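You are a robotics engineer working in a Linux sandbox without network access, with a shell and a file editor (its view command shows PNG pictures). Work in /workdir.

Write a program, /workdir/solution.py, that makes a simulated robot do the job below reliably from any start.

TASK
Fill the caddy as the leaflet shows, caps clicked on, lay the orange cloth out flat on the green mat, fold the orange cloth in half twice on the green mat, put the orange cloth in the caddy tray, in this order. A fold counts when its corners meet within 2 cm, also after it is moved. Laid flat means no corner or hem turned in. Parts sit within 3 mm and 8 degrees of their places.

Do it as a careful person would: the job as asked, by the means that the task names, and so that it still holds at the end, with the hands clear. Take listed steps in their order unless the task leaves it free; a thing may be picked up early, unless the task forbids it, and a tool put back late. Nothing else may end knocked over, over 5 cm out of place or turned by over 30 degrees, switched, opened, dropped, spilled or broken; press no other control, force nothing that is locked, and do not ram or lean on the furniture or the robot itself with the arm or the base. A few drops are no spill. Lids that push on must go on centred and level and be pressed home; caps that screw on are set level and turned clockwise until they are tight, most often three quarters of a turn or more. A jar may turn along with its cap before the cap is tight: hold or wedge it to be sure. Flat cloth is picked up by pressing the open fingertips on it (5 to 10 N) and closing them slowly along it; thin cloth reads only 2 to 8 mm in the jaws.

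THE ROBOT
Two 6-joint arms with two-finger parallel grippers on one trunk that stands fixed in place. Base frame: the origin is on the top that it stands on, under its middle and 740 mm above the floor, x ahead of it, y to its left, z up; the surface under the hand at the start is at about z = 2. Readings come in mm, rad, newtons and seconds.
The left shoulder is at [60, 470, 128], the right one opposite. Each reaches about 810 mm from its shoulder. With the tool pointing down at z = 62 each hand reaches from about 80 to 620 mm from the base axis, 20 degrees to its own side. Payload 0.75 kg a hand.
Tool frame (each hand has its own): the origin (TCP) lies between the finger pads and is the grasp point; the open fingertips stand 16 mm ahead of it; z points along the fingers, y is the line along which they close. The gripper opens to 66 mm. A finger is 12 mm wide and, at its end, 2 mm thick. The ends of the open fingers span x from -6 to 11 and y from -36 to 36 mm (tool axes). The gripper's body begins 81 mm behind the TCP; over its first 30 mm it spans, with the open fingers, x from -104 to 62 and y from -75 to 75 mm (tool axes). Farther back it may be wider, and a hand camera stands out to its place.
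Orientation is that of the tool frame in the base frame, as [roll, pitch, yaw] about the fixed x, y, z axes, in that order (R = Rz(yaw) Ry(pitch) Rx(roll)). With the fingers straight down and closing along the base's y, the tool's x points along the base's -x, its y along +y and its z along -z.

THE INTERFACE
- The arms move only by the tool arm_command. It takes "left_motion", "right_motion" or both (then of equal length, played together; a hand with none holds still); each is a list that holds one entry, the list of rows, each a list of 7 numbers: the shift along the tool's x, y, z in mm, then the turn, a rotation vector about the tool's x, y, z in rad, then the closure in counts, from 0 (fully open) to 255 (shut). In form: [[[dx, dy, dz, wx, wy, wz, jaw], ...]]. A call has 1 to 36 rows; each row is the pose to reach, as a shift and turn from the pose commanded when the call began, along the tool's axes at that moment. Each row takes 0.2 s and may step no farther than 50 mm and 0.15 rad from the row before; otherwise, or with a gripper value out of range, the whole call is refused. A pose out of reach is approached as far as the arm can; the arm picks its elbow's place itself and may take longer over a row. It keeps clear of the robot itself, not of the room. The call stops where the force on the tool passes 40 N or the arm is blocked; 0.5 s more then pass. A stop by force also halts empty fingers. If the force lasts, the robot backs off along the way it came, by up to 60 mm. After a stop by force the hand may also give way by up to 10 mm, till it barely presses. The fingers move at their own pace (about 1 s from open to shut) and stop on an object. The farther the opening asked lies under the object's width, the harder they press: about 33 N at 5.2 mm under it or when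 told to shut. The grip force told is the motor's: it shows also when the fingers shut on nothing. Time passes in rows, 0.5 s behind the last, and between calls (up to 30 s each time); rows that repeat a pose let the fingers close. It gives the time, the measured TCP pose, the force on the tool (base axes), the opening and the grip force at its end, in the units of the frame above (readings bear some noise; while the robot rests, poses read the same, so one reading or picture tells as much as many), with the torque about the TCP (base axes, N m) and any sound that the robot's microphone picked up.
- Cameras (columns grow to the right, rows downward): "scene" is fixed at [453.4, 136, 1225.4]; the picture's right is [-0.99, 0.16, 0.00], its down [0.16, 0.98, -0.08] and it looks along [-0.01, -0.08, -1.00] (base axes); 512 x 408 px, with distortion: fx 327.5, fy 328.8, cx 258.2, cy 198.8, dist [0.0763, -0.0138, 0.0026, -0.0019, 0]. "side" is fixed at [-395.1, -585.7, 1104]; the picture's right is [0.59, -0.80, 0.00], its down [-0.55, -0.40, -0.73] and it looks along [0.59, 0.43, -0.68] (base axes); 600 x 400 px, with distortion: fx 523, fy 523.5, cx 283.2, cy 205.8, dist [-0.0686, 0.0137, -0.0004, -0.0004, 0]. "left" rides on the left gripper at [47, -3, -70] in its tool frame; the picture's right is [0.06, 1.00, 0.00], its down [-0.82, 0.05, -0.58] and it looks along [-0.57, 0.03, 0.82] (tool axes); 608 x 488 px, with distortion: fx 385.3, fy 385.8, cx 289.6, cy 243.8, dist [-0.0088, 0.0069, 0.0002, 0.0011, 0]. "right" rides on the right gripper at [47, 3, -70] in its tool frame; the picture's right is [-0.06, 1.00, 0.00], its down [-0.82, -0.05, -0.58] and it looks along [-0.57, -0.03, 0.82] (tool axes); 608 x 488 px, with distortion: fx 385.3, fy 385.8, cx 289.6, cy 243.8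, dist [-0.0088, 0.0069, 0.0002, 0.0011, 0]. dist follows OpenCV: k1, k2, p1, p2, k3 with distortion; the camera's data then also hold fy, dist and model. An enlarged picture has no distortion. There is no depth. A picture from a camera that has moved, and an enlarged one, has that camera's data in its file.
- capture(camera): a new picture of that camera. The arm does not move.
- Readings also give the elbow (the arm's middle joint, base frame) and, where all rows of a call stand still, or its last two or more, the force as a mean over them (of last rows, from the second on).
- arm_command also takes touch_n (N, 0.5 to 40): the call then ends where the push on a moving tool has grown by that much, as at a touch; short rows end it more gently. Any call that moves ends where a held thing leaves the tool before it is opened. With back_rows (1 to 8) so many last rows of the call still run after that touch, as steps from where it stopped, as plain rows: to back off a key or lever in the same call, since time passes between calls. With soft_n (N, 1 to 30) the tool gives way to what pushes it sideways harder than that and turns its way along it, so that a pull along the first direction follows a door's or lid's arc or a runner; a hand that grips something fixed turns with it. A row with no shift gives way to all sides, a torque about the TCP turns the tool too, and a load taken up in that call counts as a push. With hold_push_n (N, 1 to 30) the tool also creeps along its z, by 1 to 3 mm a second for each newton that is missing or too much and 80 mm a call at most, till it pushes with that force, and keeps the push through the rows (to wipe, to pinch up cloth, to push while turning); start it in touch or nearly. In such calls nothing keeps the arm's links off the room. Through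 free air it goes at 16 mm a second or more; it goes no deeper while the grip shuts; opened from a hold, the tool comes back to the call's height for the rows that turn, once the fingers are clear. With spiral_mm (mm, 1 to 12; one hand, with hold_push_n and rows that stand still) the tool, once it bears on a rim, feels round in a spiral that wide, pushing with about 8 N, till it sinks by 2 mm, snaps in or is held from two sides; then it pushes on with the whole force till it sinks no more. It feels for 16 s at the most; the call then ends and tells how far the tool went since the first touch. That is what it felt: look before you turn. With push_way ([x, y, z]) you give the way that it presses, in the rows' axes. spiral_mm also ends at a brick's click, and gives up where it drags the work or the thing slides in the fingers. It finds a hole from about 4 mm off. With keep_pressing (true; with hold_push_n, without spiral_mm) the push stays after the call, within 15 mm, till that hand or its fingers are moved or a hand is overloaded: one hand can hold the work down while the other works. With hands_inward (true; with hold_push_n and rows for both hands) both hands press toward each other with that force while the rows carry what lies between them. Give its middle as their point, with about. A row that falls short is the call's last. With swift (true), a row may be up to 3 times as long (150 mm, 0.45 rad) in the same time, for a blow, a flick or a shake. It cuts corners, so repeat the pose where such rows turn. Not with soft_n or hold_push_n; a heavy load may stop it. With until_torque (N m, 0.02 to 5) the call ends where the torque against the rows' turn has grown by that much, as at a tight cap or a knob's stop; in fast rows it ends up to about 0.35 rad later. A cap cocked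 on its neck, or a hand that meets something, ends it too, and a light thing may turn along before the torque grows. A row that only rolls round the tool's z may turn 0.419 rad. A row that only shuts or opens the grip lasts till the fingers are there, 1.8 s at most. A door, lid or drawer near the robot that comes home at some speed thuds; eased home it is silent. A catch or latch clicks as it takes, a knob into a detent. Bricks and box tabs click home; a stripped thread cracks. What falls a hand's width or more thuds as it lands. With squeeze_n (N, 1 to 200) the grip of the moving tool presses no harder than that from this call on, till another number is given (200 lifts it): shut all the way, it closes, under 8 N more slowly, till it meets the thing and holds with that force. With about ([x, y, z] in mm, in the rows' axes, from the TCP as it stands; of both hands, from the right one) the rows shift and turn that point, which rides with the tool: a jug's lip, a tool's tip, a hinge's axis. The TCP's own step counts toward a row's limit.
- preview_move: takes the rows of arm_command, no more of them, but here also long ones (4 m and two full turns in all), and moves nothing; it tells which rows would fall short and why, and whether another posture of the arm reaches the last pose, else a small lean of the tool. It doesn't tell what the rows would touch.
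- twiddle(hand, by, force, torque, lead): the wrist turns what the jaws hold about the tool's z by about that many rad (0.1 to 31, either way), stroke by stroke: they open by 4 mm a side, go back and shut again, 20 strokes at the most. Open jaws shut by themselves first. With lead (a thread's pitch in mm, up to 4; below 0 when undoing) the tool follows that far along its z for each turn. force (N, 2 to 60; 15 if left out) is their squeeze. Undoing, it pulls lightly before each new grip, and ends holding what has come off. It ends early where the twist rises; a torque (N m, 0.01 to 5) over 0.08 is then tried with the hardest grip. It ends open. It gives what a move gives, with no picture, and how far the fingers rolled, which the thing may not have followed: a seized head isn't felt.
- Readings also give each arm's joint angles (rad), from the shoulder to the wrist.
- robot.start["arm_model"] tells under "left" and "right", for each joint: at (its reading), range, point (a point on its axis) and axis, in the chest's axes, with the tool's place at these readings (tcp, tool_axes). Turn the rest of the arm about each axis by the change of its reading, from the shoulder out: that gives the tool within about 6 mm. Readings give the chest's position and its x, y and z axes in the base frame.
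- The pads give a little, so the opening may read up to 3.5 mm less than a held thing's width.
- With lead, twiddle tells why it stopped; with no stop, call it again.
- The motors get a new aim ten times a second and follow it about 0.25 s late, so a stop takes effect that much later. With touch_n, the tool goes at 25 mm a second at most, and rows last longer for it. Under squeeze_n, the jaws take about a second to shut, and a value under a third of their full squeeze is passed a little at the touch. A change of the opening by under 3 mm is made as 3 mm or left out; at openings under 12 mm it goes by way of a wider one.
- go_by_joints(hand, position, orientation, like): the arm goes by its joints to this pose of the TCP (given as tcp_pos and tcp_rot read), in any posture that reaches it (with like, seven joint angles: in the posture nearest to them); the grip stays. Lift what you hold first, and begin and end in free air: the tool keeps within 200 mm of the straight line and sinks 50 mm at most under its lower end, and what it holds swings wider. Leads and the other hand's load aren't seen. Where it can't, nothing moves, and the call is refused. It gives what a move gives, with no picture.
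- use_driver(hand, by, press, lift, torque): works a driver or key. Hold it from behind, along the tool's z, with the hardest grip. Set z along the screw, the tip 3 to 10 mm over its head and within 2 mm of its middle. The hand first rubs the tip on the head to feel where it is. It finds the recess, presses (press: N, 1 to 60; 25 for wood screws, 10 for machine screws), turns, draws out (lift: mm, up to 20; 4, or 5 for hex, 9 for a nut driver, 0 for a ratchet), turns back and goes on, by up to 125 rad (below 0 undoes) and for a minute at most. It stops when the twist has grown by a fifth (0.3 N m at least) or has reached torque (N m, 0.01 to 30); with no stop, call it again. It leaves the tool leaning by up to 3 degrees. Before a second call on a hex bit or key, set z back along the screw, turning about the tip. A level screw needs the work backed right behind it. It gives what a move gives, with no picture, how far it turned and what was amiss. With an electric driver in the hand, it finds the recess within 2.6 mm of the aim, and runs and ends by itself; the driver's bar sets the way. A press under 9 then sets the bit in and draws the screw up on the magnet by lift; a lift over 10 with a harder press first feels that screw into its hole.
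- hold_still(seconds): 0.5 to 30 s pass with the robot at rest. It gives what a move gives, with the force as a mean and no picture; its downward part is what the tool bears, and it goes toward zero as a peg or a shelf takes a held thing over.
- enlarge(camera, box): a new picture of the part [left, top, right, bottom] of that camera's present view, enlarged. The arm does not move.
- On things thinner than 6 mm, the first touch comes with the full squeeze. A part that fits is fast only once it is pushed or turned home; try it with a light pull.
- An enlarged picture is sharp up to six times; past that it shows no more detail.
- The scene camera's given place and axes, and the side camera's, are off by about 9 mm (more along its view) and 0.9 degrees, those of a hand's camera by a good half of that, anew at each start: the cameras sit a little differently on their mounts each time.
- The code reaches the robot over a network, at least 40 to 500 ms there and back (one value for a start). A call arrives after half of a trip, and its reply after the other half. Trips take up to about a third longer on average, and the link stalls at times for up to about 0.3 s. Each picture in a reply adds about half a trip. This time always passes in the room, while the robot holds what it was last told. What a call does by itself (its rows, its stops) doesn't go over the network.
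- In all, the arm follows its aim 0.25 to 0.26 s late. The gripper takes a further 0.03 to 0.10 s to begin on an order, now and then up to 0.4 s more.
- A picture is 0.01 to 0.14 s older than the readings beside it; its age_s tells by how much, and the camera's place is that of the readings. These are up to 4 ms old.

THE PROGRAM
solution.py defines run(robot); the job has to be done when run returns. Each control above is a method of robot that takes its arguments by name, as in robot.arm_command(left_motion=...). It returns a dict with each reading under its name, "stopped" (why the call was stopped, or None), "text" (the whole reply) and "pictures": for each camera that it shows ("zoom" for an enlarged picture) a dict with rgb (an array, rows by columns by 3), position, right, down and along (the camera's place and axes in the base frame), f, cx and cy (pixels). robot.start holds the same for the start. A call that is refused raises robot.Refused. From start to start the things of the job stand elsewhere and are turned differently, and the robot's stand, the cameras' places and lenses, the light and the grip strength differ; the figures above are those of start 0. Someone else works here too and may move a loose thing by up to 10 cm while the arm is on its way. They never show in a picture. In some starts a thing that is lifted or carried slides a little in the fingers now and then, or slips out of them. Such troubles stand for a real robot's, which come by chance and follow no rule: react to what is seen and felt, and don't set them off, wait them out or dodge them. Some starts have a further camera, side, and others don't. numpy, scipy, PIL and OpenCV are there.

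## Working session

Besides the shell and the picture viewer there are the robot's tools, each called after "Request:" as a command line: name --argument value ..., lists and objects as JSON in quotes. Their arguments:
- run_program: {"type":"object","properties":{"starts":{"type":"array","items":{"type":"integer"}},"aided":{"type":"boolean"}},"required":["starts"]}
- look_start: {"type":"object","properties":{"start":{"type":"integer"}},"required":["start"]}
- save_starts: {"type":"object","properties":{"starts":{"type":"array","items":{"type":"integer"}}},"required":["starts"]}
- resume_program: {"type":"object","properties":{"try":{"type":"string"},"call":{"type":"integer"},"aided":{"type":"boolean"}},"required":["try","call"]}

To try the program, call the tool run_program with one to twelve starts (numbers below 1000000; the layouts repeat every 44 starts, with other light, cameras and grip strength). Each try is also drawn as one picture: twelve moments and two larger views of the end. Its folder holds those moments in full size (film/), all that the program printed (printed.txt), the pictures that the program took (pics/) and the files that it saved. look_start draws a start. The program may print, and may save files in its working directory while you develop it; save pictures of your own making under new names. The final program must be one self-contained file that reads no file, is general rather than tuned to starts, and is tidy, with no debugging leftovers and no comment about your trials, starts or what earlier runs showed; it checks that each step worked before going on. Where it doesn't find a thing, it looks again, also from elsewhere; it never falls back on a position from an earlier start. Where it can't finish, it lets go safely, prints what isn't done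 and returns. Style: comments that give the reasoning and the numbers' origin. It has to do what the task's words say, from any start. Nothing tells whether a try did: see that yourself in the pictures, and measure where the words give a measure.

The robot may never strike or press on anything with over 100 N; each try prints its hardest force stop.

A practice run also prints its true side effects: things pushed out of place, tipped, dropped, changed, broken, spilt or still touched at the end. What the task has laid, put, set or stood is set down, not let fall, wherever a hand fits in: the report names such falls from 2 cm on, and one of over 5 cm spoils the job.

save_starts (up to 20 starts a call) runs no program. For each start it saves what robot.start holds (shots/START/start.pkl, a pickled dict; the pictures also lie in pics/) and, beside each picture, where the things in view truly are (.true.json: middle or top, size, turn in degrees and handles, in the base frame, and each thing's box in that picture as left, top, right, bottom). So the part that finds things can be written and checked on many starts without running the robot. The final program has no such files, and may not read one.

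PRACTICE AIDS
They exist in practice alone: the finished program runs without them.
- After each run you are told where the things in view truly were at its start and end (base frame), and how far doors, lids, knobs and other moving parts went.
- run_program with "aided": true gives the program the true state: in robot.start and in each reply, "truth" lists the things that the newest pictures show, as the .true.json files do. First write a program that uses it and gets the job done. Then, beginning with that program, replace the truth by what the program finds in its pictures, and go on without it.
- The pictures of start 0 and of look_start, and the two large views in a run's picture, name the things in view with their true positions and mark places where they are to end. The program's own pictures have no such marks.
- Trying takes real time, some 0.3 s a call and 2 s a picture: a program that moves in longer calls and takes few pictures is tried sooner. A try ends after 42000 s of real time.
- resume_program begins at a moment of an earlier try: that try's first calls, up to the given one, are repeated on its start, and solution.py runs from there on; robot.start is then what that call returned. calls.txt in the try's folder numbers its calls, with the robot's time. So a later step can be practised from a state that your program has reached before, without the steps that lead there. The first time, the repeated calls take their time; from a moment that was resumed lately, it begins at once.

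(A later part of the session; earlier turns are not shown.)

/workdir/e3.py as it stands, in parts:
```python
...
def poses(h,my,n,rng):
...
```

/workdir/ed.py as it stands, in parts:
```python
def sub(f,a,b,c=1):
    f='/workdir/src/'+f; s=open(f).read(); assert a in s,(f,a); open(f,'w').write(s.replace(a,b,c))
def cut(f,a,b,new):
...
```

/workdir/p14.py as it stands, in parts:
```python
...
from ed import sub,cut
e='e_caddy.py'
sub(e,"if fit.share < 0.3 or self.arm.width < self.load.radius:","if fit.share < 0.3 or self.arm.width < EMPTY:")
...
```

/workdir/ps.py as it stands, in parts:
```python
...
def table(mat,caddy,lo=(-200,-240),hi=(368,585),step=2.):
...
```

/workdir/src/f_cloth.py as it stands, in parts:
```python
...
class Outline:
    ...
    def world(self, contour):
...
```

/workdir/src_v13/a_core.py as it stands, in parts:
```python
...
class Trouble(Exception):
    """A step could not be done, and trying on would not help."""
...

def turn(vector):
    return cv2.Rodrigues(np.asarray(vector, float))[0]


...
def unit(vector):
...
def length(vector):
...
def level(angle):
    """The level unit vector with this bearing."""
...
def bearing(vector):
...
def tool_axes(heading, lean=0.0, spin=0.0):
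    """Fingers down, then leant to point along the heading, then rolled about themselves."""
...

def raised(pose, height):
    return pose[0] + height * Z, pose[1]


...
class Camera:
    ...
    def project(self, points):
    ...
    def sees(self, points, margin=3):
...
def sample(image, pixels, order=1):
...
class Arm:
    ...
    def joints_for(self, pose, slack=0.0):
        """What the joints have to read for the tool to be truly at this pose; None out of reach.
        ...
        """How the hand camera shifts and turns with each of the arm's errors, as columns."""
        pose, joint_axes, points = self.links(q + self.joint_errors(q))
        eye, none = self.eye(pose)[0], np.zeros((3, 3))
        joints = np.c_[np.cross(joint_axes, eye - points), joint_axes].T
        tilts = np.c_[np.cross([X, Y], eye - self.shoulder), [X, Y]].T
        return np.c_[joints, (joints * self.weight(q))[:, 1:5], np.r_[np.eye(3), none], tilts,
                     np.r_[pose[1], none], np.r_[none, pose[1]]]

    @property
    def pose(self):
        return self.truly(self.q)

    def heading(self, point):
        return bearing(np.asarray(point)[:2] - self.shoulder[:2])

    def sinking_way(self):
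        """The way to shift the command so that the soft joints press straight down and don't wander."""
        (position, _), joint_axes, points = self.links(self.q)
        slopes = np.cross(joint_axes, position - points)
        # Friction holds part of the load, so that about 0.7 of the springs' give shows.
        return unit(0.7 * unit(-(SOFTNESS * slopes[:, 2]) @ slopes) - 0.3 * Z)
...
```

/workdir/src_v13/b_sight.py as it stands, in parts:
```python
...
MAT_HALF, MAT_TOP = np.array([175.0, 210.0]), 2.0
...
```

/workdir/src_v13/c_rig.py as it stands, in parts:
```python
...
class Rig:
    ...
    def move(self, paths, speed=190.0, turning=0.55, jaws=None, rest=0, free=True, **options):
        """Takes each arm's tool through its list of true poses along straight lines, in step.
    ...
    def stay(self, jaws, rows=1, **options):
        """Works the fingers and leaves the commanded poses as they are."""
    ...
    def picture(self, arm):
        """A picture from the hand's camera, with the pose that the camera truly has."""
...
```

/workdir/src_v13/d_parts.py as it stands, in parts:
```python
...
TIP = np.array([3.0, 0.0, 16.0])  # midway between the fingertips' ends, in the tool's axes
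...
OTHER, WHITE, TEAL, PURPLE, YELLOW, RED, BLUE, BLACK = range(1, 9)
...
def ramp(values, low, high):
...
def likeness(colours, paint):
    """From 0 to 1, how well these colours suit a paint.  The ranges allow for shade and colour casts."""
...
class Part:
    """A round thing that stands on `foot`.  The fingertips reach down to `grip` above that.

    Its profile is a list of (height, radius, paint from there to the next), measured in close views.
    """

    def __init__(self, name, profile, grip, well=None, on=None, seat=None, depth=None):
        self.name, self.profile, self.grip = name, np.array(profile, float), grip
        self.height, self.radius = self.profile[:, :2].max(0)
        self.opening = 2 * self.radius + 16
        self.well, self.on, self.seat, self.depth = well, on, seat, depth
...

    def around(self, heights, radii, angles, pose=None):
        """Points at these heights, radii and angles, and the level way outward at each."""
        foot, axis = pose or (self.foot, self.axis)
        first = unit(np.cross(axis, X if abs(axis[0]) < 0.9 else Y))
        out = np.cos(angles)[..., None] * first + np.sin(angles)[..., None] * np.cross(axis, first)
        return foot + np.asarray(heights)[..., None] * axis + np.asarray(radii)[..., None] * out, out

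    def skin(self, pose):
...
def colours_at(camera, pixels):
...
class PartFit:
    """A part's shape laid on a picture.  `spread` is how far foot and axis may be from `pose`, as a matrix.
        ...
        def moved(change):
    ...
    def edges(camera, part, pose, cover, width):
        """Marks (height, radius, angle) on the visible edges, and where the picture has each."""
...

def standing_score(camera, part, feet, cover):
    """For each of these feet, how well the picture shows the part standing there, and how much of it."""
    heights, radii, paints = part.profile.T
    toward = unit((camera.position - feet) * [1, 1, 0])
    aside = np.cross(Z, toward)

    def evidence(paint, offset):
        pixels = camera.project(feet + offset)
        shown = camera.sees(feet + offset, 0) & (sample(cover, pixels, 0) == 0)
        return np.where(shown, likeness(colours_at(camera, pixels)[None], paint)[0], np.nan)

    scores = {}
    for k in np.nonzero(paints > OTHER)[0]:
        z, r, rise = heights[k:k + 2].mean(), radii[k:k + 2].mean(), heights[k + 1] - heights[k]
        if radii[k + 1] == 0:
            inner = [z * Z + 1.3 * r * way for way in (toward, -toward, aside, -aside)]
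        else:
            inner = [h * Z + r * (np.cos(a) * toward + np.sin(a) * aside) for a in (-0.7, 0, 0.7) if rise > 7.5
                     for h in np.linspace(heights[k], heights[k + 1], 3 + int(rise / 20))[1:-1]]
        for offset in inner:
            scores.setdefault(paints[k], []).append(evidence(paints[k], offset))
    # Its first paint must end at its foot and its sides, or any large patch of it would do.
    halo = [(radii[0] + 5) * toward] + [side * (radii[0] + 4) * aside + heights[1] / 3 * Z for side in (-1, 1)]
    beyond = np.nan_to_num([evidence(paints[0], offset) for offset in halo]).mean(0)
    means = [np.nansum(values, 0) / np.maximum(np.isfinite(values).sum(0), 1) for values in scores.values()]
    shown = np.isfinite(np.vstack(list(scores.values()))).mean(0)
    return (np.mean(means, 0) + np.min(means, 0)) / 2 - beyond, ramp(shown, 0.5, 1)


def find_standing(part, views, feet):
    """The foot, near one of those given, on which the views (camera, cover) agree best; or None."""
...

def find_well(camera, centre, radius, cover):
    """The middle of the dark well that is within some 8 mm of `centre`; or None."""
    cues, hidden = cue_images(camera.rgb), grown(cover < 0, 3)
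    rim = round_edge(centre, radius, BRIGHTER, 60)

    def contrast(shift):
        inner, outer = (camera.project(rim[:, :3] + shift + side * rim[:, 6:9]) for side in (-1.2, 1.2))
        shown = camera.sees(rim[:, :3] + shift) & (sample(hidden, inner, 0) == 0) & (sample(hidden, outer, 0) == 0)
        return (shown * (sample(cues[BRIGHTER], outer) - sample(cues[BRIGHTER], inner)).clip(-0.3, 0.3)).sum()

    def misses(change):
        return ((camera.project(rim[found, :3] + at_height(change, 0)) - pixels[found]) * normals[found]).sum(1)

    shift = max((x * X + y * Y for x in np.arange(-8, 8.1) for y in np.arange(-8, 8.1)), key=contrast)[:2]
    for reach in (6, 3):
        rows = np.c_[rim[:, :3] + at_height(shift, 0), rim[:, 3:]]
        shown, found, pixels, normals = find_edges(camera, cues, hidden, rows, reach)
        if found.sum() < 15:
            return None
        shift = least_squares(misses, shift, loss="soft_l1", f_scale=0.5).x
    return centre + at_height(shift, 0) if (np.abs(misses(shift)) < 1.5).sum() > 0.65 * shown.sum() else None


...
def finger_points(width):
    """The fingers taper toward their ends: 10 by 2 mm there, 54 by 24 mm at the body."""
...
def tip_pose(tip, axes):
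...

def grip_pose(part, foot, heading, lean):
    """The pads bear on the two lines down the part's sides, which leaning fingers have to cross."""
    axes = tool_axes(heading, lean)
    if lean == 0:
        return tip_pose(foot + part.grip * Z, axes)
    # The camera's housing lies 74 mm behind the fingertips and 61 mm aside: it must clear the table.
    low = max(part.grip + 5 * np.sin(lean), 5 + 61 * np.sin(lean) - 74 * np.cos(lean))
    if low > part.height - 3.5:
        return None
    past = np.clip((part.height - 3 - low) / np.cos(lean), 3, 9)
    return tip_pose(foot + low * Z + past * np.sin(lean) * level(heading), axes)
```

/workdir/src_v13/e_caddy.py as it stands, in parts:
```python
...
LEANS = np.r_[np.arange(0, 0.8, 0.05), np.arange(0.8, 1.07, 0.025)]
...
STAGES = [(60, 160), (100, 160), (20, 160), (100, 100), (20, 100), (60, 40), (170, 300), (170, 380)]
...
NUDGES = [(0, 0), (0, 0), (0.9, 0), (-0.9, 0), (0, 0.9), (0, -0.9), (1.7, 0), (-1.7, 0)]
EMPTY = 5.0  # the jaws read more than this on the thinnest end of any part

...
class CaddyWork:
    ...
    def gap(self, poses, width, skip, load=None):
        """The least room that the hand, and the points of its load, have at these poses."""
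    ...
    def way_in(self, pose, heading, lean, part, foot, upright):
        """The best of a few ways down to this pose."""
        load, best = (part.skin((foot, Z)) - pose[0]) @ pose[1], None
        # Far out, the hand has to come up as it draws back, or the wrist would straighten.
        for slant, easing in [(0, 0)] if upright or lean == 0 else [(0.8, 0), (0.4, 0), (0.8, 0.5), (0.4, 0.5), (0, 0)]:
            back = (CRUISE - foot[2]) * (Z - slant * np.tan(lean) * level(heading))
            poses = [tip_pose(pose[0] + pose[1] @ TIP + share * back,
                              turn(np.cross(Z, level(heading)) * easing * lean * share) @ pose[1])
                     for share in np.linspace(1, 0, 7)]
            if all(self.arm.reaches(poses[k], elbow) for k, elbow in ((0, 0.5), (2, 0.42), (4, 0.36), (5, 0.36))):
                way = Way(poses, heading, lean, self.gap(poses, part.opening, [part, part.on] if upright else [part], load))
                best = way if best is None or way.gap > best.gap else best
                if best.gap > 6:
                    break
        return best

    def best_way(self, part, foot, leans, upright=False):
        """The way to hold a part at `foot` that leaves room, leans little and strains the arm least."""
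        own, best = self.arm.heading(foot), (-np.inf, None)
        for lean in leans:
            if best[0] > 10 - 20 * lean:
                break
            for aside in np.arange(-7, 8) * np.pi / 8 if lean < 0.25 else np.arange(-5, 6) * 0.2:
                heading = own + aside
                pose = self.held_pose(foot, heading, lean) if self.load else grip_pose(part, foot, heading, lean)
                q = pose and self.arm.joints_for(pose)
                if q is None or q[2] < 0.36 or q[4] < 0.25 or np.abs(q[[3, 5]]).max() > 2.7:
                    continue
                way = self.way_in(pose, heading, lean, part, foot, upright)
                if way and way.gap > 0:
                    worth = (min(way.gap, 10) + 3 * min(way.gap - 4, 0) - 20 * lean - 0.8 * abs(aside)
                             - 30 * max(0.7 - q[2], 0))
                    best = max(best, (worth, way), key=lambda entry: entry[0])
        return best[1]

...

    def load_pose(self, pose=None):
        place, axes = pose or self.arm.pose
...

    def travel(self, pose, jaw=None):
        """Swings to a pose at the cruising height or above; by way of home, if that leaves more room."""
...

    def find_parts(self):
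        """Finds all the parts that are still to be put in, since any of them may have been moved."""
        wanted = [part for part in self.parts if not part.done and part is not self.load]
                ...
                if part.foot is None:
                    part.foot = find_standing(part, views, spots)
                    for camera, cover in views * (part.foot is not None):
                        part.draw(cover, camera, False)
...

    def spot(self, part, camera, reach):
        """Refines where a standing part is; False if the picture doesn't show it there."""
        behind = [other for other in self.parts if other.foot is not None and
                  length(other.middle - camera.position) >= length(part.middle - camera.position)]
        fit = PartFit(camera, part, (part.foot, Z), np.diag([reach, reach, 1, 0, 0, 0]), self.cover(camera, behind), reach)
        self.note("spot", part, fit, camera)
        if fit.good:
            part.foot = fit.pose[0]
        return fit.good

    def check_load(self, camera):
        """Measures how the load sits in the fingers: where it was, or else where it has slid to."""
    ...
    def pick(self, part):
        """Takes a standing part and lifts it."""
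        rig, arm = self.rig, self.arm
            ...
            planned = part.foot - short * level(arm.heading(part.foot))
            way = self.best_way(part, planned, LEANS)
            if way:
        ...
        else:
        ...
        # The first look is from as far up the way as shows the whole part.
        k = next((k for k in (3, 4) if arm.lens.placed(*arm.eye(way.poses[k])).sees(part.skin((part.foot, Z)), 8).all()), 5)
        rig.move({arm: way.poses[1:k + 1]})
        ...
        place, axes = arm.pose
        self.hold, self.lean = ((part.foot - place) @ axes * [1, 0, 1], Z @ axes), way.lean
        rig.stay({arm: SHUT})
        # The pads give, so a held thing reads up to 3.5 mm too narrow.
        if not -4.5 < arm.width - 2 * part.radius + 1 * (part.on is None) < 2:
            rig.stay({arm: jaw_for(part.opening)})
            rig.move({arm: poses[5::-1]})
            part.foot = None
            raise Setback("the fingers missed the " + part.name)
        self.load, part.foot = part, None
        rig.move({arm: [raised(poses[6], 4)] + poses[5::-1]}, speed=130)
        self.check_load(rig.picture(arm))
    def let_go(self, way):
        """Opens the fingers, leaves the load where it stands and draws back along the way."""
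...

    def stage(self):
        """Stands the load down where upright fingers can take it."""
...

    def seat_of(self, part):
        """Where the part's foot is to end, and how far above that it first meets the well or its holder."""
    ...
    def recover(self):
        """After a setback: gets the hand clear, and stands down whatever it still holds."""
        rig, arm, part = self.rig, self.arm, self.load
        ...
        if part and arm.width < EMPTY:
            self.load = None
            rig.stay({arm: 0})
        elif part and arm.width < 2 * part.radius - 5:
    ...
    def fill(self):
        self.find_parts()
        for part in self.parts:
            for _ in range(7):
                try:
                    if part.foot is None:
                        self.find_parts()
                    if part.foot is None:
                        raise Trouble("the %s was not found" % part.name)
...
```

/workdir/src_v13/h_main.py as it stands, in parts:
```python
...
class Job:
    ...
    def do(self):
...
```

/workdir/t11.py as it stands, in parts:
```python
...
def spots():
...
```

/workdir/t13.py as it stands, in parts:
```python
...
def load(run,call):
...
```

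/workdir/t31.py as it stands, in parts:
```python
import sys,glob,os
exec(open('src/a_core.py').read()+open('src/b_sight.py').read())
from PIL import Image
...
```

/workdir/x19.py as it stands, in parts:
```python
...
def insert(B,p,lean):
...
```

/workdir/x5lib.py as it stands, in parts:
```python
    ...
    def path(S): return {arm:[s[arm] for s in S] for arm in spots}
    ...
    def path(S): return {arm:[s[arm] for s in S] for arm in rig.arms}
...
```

```bash
cd /workdir && python3 - <<'E'
import sys; sys.path.insert(0,'/workdir')
from ed import *
d='d_parts.py'
sub(d,'''    """A round thing that stands on `foot`.  The fingertips reach down to `grip` above that.
''','''    """A round thing that rises from `foot` along `axis`.  The fingertips reach down to `grip` above that.
''')
sub(d,'''    def around(self, heights''','''    @property
    def lies(self):
        return self.axis[2] < 0.5

    def around(self, heights''')
cut(d,'def standing_score(','def find_well(','''def pose_score(camera, part, feet, axis, cover):
    """For each of these feet, how well the picture shows the part rising from it, and how much of it."""
    heights, radii, paints = part.profile.T
    aside, stands = unit(np.cross(axis, camera.position - feet)), axis[2] > 0.5
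    toward = np.cross(aside, axis)

    def evidence(paint, offset):
        pixels = camera.project(feet + offset)
        shown = camera.sees(feet + offset, 0) & (sample(cover, pixels, 0) == 0)
        return np.where(shown, likeness(colours_at(camera, pixels)[None], paint)[0], np.nan)

    scores = {}
    for k in np.nonzero(paints > OTHER)[0]:
        z, r, rise = heights[k:k + 2].mean(), radii[k:k + 2].mean(), heights[k + 1] - heights[k]
        # From above, a standing part shows its top; a lying one shows even its narrow bands.
        if radii[k + 1] == 0:
            inner = [z * axis + 1.3 * r * way for way in (toward, -toward, aside, -aside) if stands]
        else:
            inner = [h * axis + r * (np.cos(a) * toward + np.sin(a) * aside) for a in (-0.7, 0, 0.7) if rise > (7.5 if stands else 3)
                     for h in np.linspace(heights[k], heights[k + 1], 3 + int(rise / 20))[1:-1]]
        for offset in inner:
            scores.setdefault(paints[k], []).append(evidence(paints[k], offset))
    # Its first paint must end at its foot and its sides, or any large patch of it would do.
    halo = [(radii[0] + 5) * (toward if stands else -axis)] + [side * (radii[0] + 4) * aside + heights[1] / 3 * axis for side in (-1, 1)]
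    beyond = np.nan_to_num([evidence(paints[0], offset) for offset in halo]).mean(0)
    means = [np.nansum(values, 0) / np.maximum(np.isfinite(values).sum(0), 1) for values in scores.values()]
    shown = np.isfinite(np.vstack(list(scores.values()))).mean(0)
    return (np.mean(means, 0) + np.min(means, 0)) / 2 - beyond, ramp(shown, 0.5, 1)


def find_part(part, views, spots, lying):
    """How well the views (camera, cover) agree on the part standing or lying at one of these spots, and its pose there."""
    likely, middles = np.zeros(len(spots), bool), spots + (part.radius if lying else min(part.height, 24) / 2) * Z
    for camera, _ in views:
        painted = np.max([likeness(camera.smooth, paint) for paint in part.profile[:, 2]], 0)
        likely |= camera.sees(middles, 0) & (sample(painted, camera.project(middles)) > 0.3)
    best = (0, None, Z)
    if not likely.any():
        return best
    axes = [level(angle) for angle in np.arange(36) * np.pi / 18] if lying else [Z]
    feet = [middles[likely] - part.height / 2 * axis if lying else spots[likely] for axis in axes]
    scores, weights = np.moveaxis([[pose_score(camera, part, *pose, cover) for pose in zip(feet, axes)] for camera, cover in views], 2, 0)
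    total = (scores * weights).sum(0) / (0.2 + weights.sum(0))
    # The best few candidates are checked by their edges.
    for _ in range(5):
        way, place = np.unravel_index(np.argmax(total), total.shape)
        if total.max() > 0.25:
            fit = max((PartFit(camera, part, (feet[way][place], axes[way]), np.diag([4, 4, 0.3, 0, 0, 0.1 * lying]), cover, 4)
                       for camera, cover in views), key=lambda fit: fit.count * fit.share)
            if fit.good and total.max() * fit.share > best[0]:
                best = (total.max() * fit.share, *fit.pose)
        total[length(feet - feet[way][place]) < 12] = 0
    return best


''')
sub(d,'''def grip_pose(''','''def lying_grip_pose(part, foot, axes):
    """The fingertips go past a lying part's middle line, as far as the table lets them; None if that is too little."""
    across = foot + (part.grip + 4) * part.axis
    lowest = (finger_points(part.opening) - TIP) @ axes[2]
    past = min((part.radius - 1.5 + lowest.min()) / -axes[2, 2], 9)
    return tip_pose(across + past * axes[:, 2], axes) if past > 1.5 else None


def grip_pose(''')
e='e_caddy.py'
sub(e,"(part.skin((foot, Z)) - pose[0])","(part.skin((foot, part.axis)) - pose[0])")
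cut(e,'    def best_way(','    def load_pose(','''    def rated_way(self, pose, heading, lean, part, foot, upright=False):
        """What the way to this pose is worth, by the room that it leaves and the strain on the arm, and the way."""
        q = pose and self.arm.joints_for(pose)
        if q is None or q[2] < 0.36 or q[4] < 0.25 or np.abs(q[[3, 5]]).max() > 2.7:
            return -np.inf, None
        way = self.way_in(pose, heading, lean, part, foot, upright)
        if way is None or way.gap <= 0:
            return -np.inf, None
        return min(way.gap, 10) + 3 * min(way.gap - 4, 0) - 30 * max(0.7 - q[2], 0), way

    def best_way(self, part, foot, leans, upright=False):
        """The best way to hold a part that stands at `foot`, leaning little."""
        own, best = self.arm.heading(foot), (-np.inf, None)
        for lean in leans:
            if best[0] > 10 - 20 * lean:
                break
            for aside in np.arange(-7, 8) * np.pi / 8 if lean < 0.25 else np.arange(-5, 6) * 0.2:
                heading = own + aside
                pose = self.held_pose(foot, heading, lean) if self.load else grip_pose(part, foot, heading, lean)
                worth, way = self.rated_way(pose, heading, lean, part, foot, upright)
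                best = max(best, (worth - 20 * lean - 0.8 * abs(aside), way), key=first)
        return best[1]

    def lying_way(self, part, foot, leans=np.arange(-0.9, 0.91, 0.15)):
        """The best way to a part that lies: if there is one, that in which the hand can stand it up."""
        best = (-np.inf, None)
        for about, lean, roll in [(0, RIGHTING, 0), *itertools.product((0, np.pi), leans, np.arange(-0.45, 0.46, 0.15))]:
            axes = turn(part.axis * roll) @ tool_axes(bearing(part.axis) + about, lean)
            worth, way = self.rated_way(lying_grip_pose(part, foot, axes), *slant_of(axes), part, foot)
            best = max(best, (worth - 4 * abs(lean) - 20 * abs(roll) + 20 * (lean == RIGHTING), way), key=first)
        return best[1]

    def held_pose(self, foot, heading, lean, axis=Z):
        """The tool's pose that has the load rise from `foot` along this axis."""
        axes = tool_axes(heading, lean)
        tilt = np.cross(axes @ self.hold[1], axis)
        axes = turn(unit(tilt) * np.arccos(np.clip(axis @ axes @ self.hold[1], -1, 1))) @ axes
        return foot - axes @ self.hold[0], axes

''')
sub(e,'''EMPTY = 5.0''','''# A part that lies is taken with the fingers leant toward its foot by this much; standing it up leans them by the rest
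# of a right angle the other way.  With more, the gripper's marker cube would meet the table.
RIGHTING = -0.62
EMPTY = 5.0''')
sub(e,"    def find_parts(self):\n","    def find_parts(self, fallen):\n")
sub(e,"since any of them may have been moved.\"\"\"","since any of them may have been moved, or have `fallen`.\"\"\"")
sub(e,"                    part.foot = find_standing(part, views, spots)\n","""                    # No picture tells which end of a lying cap is the open one.
                    ways = (False, True) if fallen and part.well else (False,)
                    _, part.foot, part.axis = max((find_part(part, views, spots, lying) for lying in ways), key=first)
""")
sub(e,'"""Refines where a standing part is;','"""Refines where a part is;')
sub(e,"(part.foot, Z), np.diag([reach, reach, 1, 0, 0, 0])","(part.foot, part.axis), np.diag([reach, reach, 1, 0, 0, 0.1 * part.lies])")
sub(e,"            part.foot = fit.pose[0]\n","            part.foot, part.axis = fit.pose\n")
sub(e,'"""Takes a standing part and lifts it."""','"""Takes a part from the table and lifts it."""')
sub(e,"way = self.best_way(part, planned, LEANS)","way = self.lying_way(part, planned) if part.lies else self.best_way(part, planned, LEANS)")
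sub(e,"sees(part.skin((part.foot, Z)), 8)","sees(part.skin((part.foot, part.axis)), 8)")
sub(e,'''        self.hold, self.lean = ((part.foot - place) @ axes * [1, 0, 1], Z @ axes), way.lean
''','''        self.hold, self.lean = ((part.foot - place) @ axes * [1, 0, 1], Z @ axes), way.lean
        if part.lies:
            # The closing fingers turn it square to themselves.  The lean is the one that would stand it up.
            self.hold = self.hold[0], unit(part.axis @ axes * [1, 0, 1])
            self.lean = np.arctan2(-self.hold[1][0], -self.hold[1][2]) % (2 * np.pi)
''')
sub(e,"self.load, part.foot = part, None\n","self.load, part.foot, part.axis = part, None, Z\n")
cut(e,'    def stage(self):','    def seat_of(','''    def standing_spots(self):
        """Yields where the load could stand so that upright fingers can take it: (room, foot, way)."""
        for own in STAGES:
            foot = self.rig.mat.world([*own, MAT_TOP * (own[1] < MAT_HALF[1])])
            way = self.best_way(self.load, foot, [self.lean])
            if way:
                yield min(way.gap, self.gap([grip_pose(self.load, foot, self.arm.heading(foot), 0)], self.load.opening, [])), foot, Z, way

    def lying_spots(self):
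        """Yields where the load could lie so that leaning fingers can take it and stand it up."""
        part = self.load
        for own, aside in itertools.product(STAGES[:6], (1.2, -1.2, 1.6, -1.6, 0.8, -0.8)):
            middle = self.rig.mat.world([*own, MAT_TOP + part.radius])
            part.axis = -level(self.arm.heading(middle) + aside)
            foot = middle - part.height / 2 * part.axis
            pose = self.held_pose(foot, bearing(-self.hold[1][0] * part.axis), 0, part.axis)
            ways = self.rated_way(pose, *slant_of(pose[1]), part, foot)[1], self.lying_way(part, foot, [])
            if all(ways):
                yield min(way.gap for way in ways), foot, part.axis, ways[0]

    def stage(self):
        """Sets the load down where the fingers can take it better; upright, if the hold allows."""
        rig, arm, part = self.rig, self.arm, self.load
        best, stands = None, self.lean < LEANS[-1] + 0.05
        for spot in self.standing_spots() if stands else self.lying_spots():
            best = max(best or spot, spot, key=first)
            if best[0] >= 6:
                break
        if best is None:
            raise Trouble("there is no free spot to set the %s on" % part.name)
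        _, foot, part.axis, way = best
        self.travel(way.poses[0])
        rig.move({arm: way.poses[1:6]}, speed=130)
        # Seen or not, the load has to be set down; the soft arm makes up for what it may have slid.
        with contextlib.suppress(Setback):
            self.check_load(rig.picture(arm))
        end = self.held_pose(foot, way.heading, way.lean) if stands else way.poses[6]
        rig.move({arm: [raised(end, 6)]}, speed=60)
        rig.move({arm: [raised(end, -2.5 if stands else -1)]}, speed=30, free=False)
        self.let_go(way)
        part.foot[2] = foot[2]

''')
sub(e,'"""Yields where the load could stand so that upright fingers can take it: (room, foot, way)."""','"""Yields where the load could stand so that upright fingers can take it, as (room, foot, axis, way)."""')
sub(e,"and stands down whatever it still holds","and sets down whatever it still holds")
sub(e,"            self.load = None\n            rig.stay({arm: 0})","            self.load = None\n            rig.stay({arm: 0})")
sub(e,'''        self.find_parts()
        for part in self.parts:
            for _ in range(7):
                try:
                    if part.foot is None:
                        self.find_parts()
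''','''        self.find_parts(False)
        for part in self.parts:
            for _ in range(10):
                try:
                    if part.foot is None:
                        self.find_parts(True)
''')
a='a_core.py'
sub(a,'''def raised(''','''def slant_of(axes):
    """The heading along which the fingers point, and their lean."""
    return bearing(axes[:, 2]), np.arccos(min(-axes[2, 2], 1))


def raised(''')
sub(a,'''def turn(vector)''','''def first(entry):
    return entry[0]


def turn(vector)''')
E
grep -n '\bfirst\b' src/[a-h]_*.py | grep -v '#\|"""' | cut -c1-150
```

```text
src/a_core.py:28:def first(entry):
src/a_core.py:80:def between(first, last, share):
src/a_core.py:81:    return (first[0] + share * (last[0] - first[0]),
src/a_core.py:82:            first[1] @ turn(share * turn_of(first[1].T @ last[1])))
src/b_sight.py:66:def straight_edge(first, last, outward, cue):
src/b_sight.py:68:    first, last = np.array(first, float), np.array(last, float)
src/b_sight.py:69:    count = int(length(last - first) / 6)
src/b_sight.py:70:    points = first + (last - first) * ((np.arange(count) + 0.5) / count)[:, None]
src/b_sight.py:71:    return np.c_[points, np.tile(np.r_[unit(last - first), outward, cue], (count, 1))]
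src/b_sight.py:117:        for first, last, out in sides(np.zeros(3), half, 12):
src/b_sight.py:118:            rise = Z * top * ((eye - first) @ out < 0)
src/b_sight.py:119:            edges.append(straight_edge(first + rise, last + rise, out, cue))
src/b_sight.py:150:        edges += [straight_edge(first, last, out, BRIGHTER)
src/b_sight.py:151:                  for first, last, out in sides(at_height(TRAY_MIDDLE, CADDY_TOP), np.full(2, TRAY_HALF), 6)
src/b_sight.py:152:                  if (eye - first) @ out < -17]
src/c_rig.py:83:        first, total = 0, len(next(iter(rows.values())))
src/c_rig.py:84:        while first < total:
src/c_rig.py:86:            last = first + 1
src/c_rig.py:87:            while last < min(total, first + ROWS_A_CALL) and all(
src/c_rig.py:90:            reply = self.send({arm: rows[arm][first:last] for arm in rows}, **options)
src/c_rig.py:91:            first = total if reply["stopped"] else last
src/d_parts.py:58:        first = unit(np.cross(axis, X if abs(axis[0]) < 0.9 else Y))
src/d_parts.py:59:        out = np.cos(angles)[..., None] * first + np.sin(angles)[..., None] * np.cross(axis, first)
src/d_parts.py:139:        eye, first = camera.position - pose[0], part.around(0, 0, np.array([0, np.pi / 2]), pose)[1]
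src/d_parts.py:140:        toward, far = np.arctan2(*(first @ eye)[::-1]), length(first @ eye)
src/e_caddy.py:89:                best = max(best, (worth - 20 * lean - 0.8 * abs(aside), way), key=first)
src/e_caddy.py:98:            best = max(best, (worth - 4 * abs(lean) - 20 * abs(roll) + 20 * (lean == RIGHTING), way), key=first)
src/e_caddy.py:163:                    _, part.foot, part.axis = max((find_part(part, views, spots, lying) for lying in ways), key=first)
src/e_caddy.py:317:            best = max(best or spot, spot, key=first)
src/f_cloth.py:106:    def squared(self, first, second):
src/f_cloth.py:108:        near = self.rim[length(self.rim - self.farthest(first + second)) < 55]
src/f_cloth.py:109:        return first * (near @ first).max() + second * (near @ second).max() + self.origin[2] * Z
src/f_cloth.py:559:        stages, first = [], max(NARROWEST, length(line))
src/f_cloth.py:561:            place = middle + (start - first / 2 * self.left_way - middle) * share + first / 2 * turn(Z * angle * share) @ unit(line
src/f_cloth.py:562:            stages.append((held(place, share, first), min(305, 45 + 400 * share)))
src/f_cloth.py:579:        span = first = length(tip_of(rig.left) - tip_of(rig.right))
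src/f_cloth.py:586:        self.note("taut %.0f from %.0f asked %.0f F%.0f" % (span, first, asked, rig.right.force[1] - rig.left.force[1]))
src/f_cloth.py:673:        spots = needed(next(({arm: (start, first), other: (pin, second)}
src/f_cloth.py:674:                             for first, second in itertools.product(self.wipings(arm, start, reach * out), self.wipings(other, pin,
src/f_cloth.py:675:                             if apart(tip_pose(start, first), tip_pose(pin, second))), None))
```

```bash
cd /workdir && ls && wc -l src/*.py && grep -n "\bfirst\b" src/*.py | head -60
```

```text
an1.py
base.py
cache_o.pkl
cal.pkl
cal2.pkl
cl.py
col.py
cz.py
cz2.py
dry.py
dry10.py
dry2.py
dry3.py
dry4.py
dry5.py
dry6.py
dry7.py
dry8.py
dry9.py
e1.py
e2.py
e3.py
ed.py
f10.pkl
f10.py
f11.py
f12.pkl
f12.py
f13.py
f14.py
f15.py
f16.py
f17.py
f18.py
f19.py
f2.py
f3.py
f4.py
f5.py
f6.py
f7.py
f8.pkl
f8.py
f9.py
f_cloth_old.py
f_cloth_v2.py
f_cloth_v3.py
f_cloth_v5.py
f_cloth_v6.py
f_cloth_v7.py
f_cloth_v8.py
f_cloth_v9.py
final.py
fit0.py
fit1.py
fit2.py
fit3.py
fit4.py
fit5.py
fit6.py
fl.py
fq.py
fs.py
fw.py
g_fold_v2.py
g_fold_v8.py
kl.py
last.sh
lay.py
lay2.py
lay3.py
mk.sh
mont.py
off.py
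p13.py
p14.py
pairs.py
pc.py
pics
pl2.py
pl3.py
plan.py
pm.py
pq.py
pr2.py
prof.py
ps.py
ps2.py
pv.py
pw.py
reach.py
runs
shots
smoke.py
solution.py
src
src_v10
src_v12
src_v13
st.py
start0
summ.py
t1.py
t10.py
t11.py
t12.py
t13.py
t14.py
t2.py
t20.py
t21.py
t22.py
t3.py
t30.py
t31.py
t32.py
t33.py
t4.py
t40.py
t41.py
t42.py
t5.py
t50.py
t51.py
t52.py
t6.py
t60.py
t61.py
t7.py
t8.py
t9.py
tilt.py
tips.py
v
x1.py
x10.py
x11.py
x12.py
x13.py
x14.py
x15.py
x16.py
x17.py
x18.py
x19.py
x2.py
x20.py
x21.py
x3.py
x30.py
x31.py
x32.py
x33.py
x34.py
x4.py
x40.py
x41.py
x42.py
x5.py
x5lib.py
x6.py
x7.py
x8.py
x9.py
   319 src/a_core.py
   347 src/b_sight.py
   290 src/c_rig.py
   330 src/d_parts.py
    76 src/dev.py
    18 src/devc.py
    30 src/devk.py
   493 src/e_caddy.py
   738 src/f_cloth.py
   281 src/g_fold.py
    64 src/h_main.py
  2986 total
src/a_core.py:28:def first(entry):
src/a_core.py:80:def between(first, last, share):
src/a_core.py:81:    return (first[0] + share * (last[0] - first[0]),
src/a_core.py:82:            first[1] @ turn(share * turn_of(first[1].T @ last[1])))
src/a_core.py:151:# kg m) and by its friction (rad).  Both are first guesses; Arm.learn() refines them.
src/b_sight.py:66:def straight_edge(first, last, outward, cue):
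src/b_sight.py:68:    first, last = np.array(first, float), np.array(last, float)
src/b_sight.py:69:    count = int(length(last - first) / 6)
src/b_sight.py:70:    points = first + (last - first) * ((np.arange(count) + 0.5) / count)[:, None]
src/b_sight.py:71:    return np.c_[points, np.tile(np.r_[unit(last - first), outward, cue], (count, 1))]
src/b_sight.py:80:    """A rectangle's sides, less its rounded corners, as (first, last, outward)."""
src/b_sight.py:117:        for first, last, out in sides(np.zeros(3), half, 12):
src/b_sight.py:118:            rise = Z * top * ((eye - first) @ out < 0)
src/b_sight.py:119:            edges.append(straight_edge(first + rise, last + rise, out, cue))
src/b_sight.py:150:        edges += [straight_edge(first, last, out, BRIGHTER)
src/b_sight.py:151:                  for first, last, out in sides(at_height(TRAY_MIDDLE, CADDY_TOP), np.full(2, TRAY_HALF), 6)
src/b_sight.py:152:                  if (eye - first) @ out < -17]
src/c_rig.py:83:        first, total = 0, len(next(iter(rows.values())))
src/c_rig.py:84:        while first < total:
src/c_rig.py:86:            last = first + 1
src/c_rig.py:87:            while last < min(total, first + ROWS_A_CALL) and all(
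src/c_rig.py:90:            reply = self.send({arm: rows[arm][first:last] for arm in rows}, **options)
src/c_rig.py:91:            first = total if reply["stopped"] else last
src/d_parts.py:58:        first = unit(np.cross(axis, X if abs(axis[0]) < 0.9 else Y))
src/d_parts.py:59:        out = np.cos(angles)[..., None] * first + np.sin(angles)[..., None] * np.cross(axis, first)
src/d_parts.py:67:        """Paints the part into a picture of labels, its farthest rings first."""
src/d_parts.py:139:        eye, first = camera.position - pose[0], part.around(0, 0, np.array([0, np.pi / 2]), pose)[1]
src/d_parts.py:140:        toward, far = np.arctan2(*(first @ eye)[::-1]), length(first @ eye)
src/d_parts.py:200:    # Its first paint must end at its foot and its sides, or any large patch of it would do.
src/e_caddy.py:12:# Views of the table as (point in the mat's axes, spin); the first two cover where the parts stand.
src/e_caddy.py:16:# this far off, first along the camera's line of sight, where the pictures tell least.
src/e_caddy.py:89:                best = max(best, (worth - 20 * lean - 0.8 * abs(aside), way), key=first)
src/e_caddy.py:98:            best = max(best, (worth - 4 * abs(lean) - 20 * abs(roll) + 20 * (lean == RIGHTING), way), key=first)
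src/e_caddy.py:158:            # The big, many-coloured ones go first, so that their bits aren't taken for small ones.
src/e_caddy.py:163:                    _, part.foot, part.axis = max((find_part(part, views, spots, lying) for lying in ways), key=first)
src/e_caddy.py:245:        # The first look is from as far up the way as shows the whole part.
src/e_caddy.py:317:            best = max(best or spot, spot, key=first)
src/e_caddy.py:335:        """Where the part's foot is to end, and how far above that it first meets the well or its holder."""
src/e_caddy.py:371:        # The first approach can be 5 mm off, so it stays above the spray's nozzle.
src/f_cloth.py:93:        """The smallest rectangle around the footprint: its axes, the first one nearest to `along`, and its size."""
src/f_cloth.py:106:    def squared(self, first, second):
src/f_cloth.py:108:        near = self.rim[length(self.rim - self.farthest(first + second)) < 55]
src/f_cloth.py:109:        return first * (near @ first).max() + second * (near @ second).max() + self.origin[2] * Z
src/f_cloth.py:292:        """The tool's axes with which a wipe has room; first those with the fingertips one behind the other."""
src/f_cloth.py:341:# A corner that lies flat has less flaw than the first; one whose tip is turned in, more than the
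src/f_cloth.py:559:        stages, first = [], max(NARROWEST, length(line))
src/f_cloth.py:561:            place = middle + (start - first / 2 * self.left_way - middle) * share + first / 2 * turn(Z * angle * share) @ unit(line)
src/f_cloth.py:562:            stages.append((held(place, share, first), min(305, 45 + 400 * share)))
src/f_cloth.py:579:        span = first = length(tip_of(rig.left) - tip_of(rig.right))
src/f_cloth.py:586:        self.note("taut %.0f from %.0f asked %.0f F%.0f" % (span, first, asked, rig.right.force[1] - rig.left.force[1]))
src/f_cloth.py:673:        spots = needed(next(({arm: (start, first), other: (pin, second)}
src/f_cloth.py:674:                             for first, second in itertools.product(self.wipings(arm, start, reach * out), self.wipings(other, pin, out))
src/f_cloth.py:675:                             if apart(tip_pose(start, first), tip_pose(pin, second))), None))
src/f_cloth.py:723:                    # The ends take turns, and the first is the one that has farther to go.  A hem
src/g_fold.py:7:# first fold is made by lifting it there and laying it down from its hems.  A pinch from above takes
src/g_fold.py:219:        # 2 cm allowed, 6 mm are left for the first fold, and for how far the second drew them along.
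```

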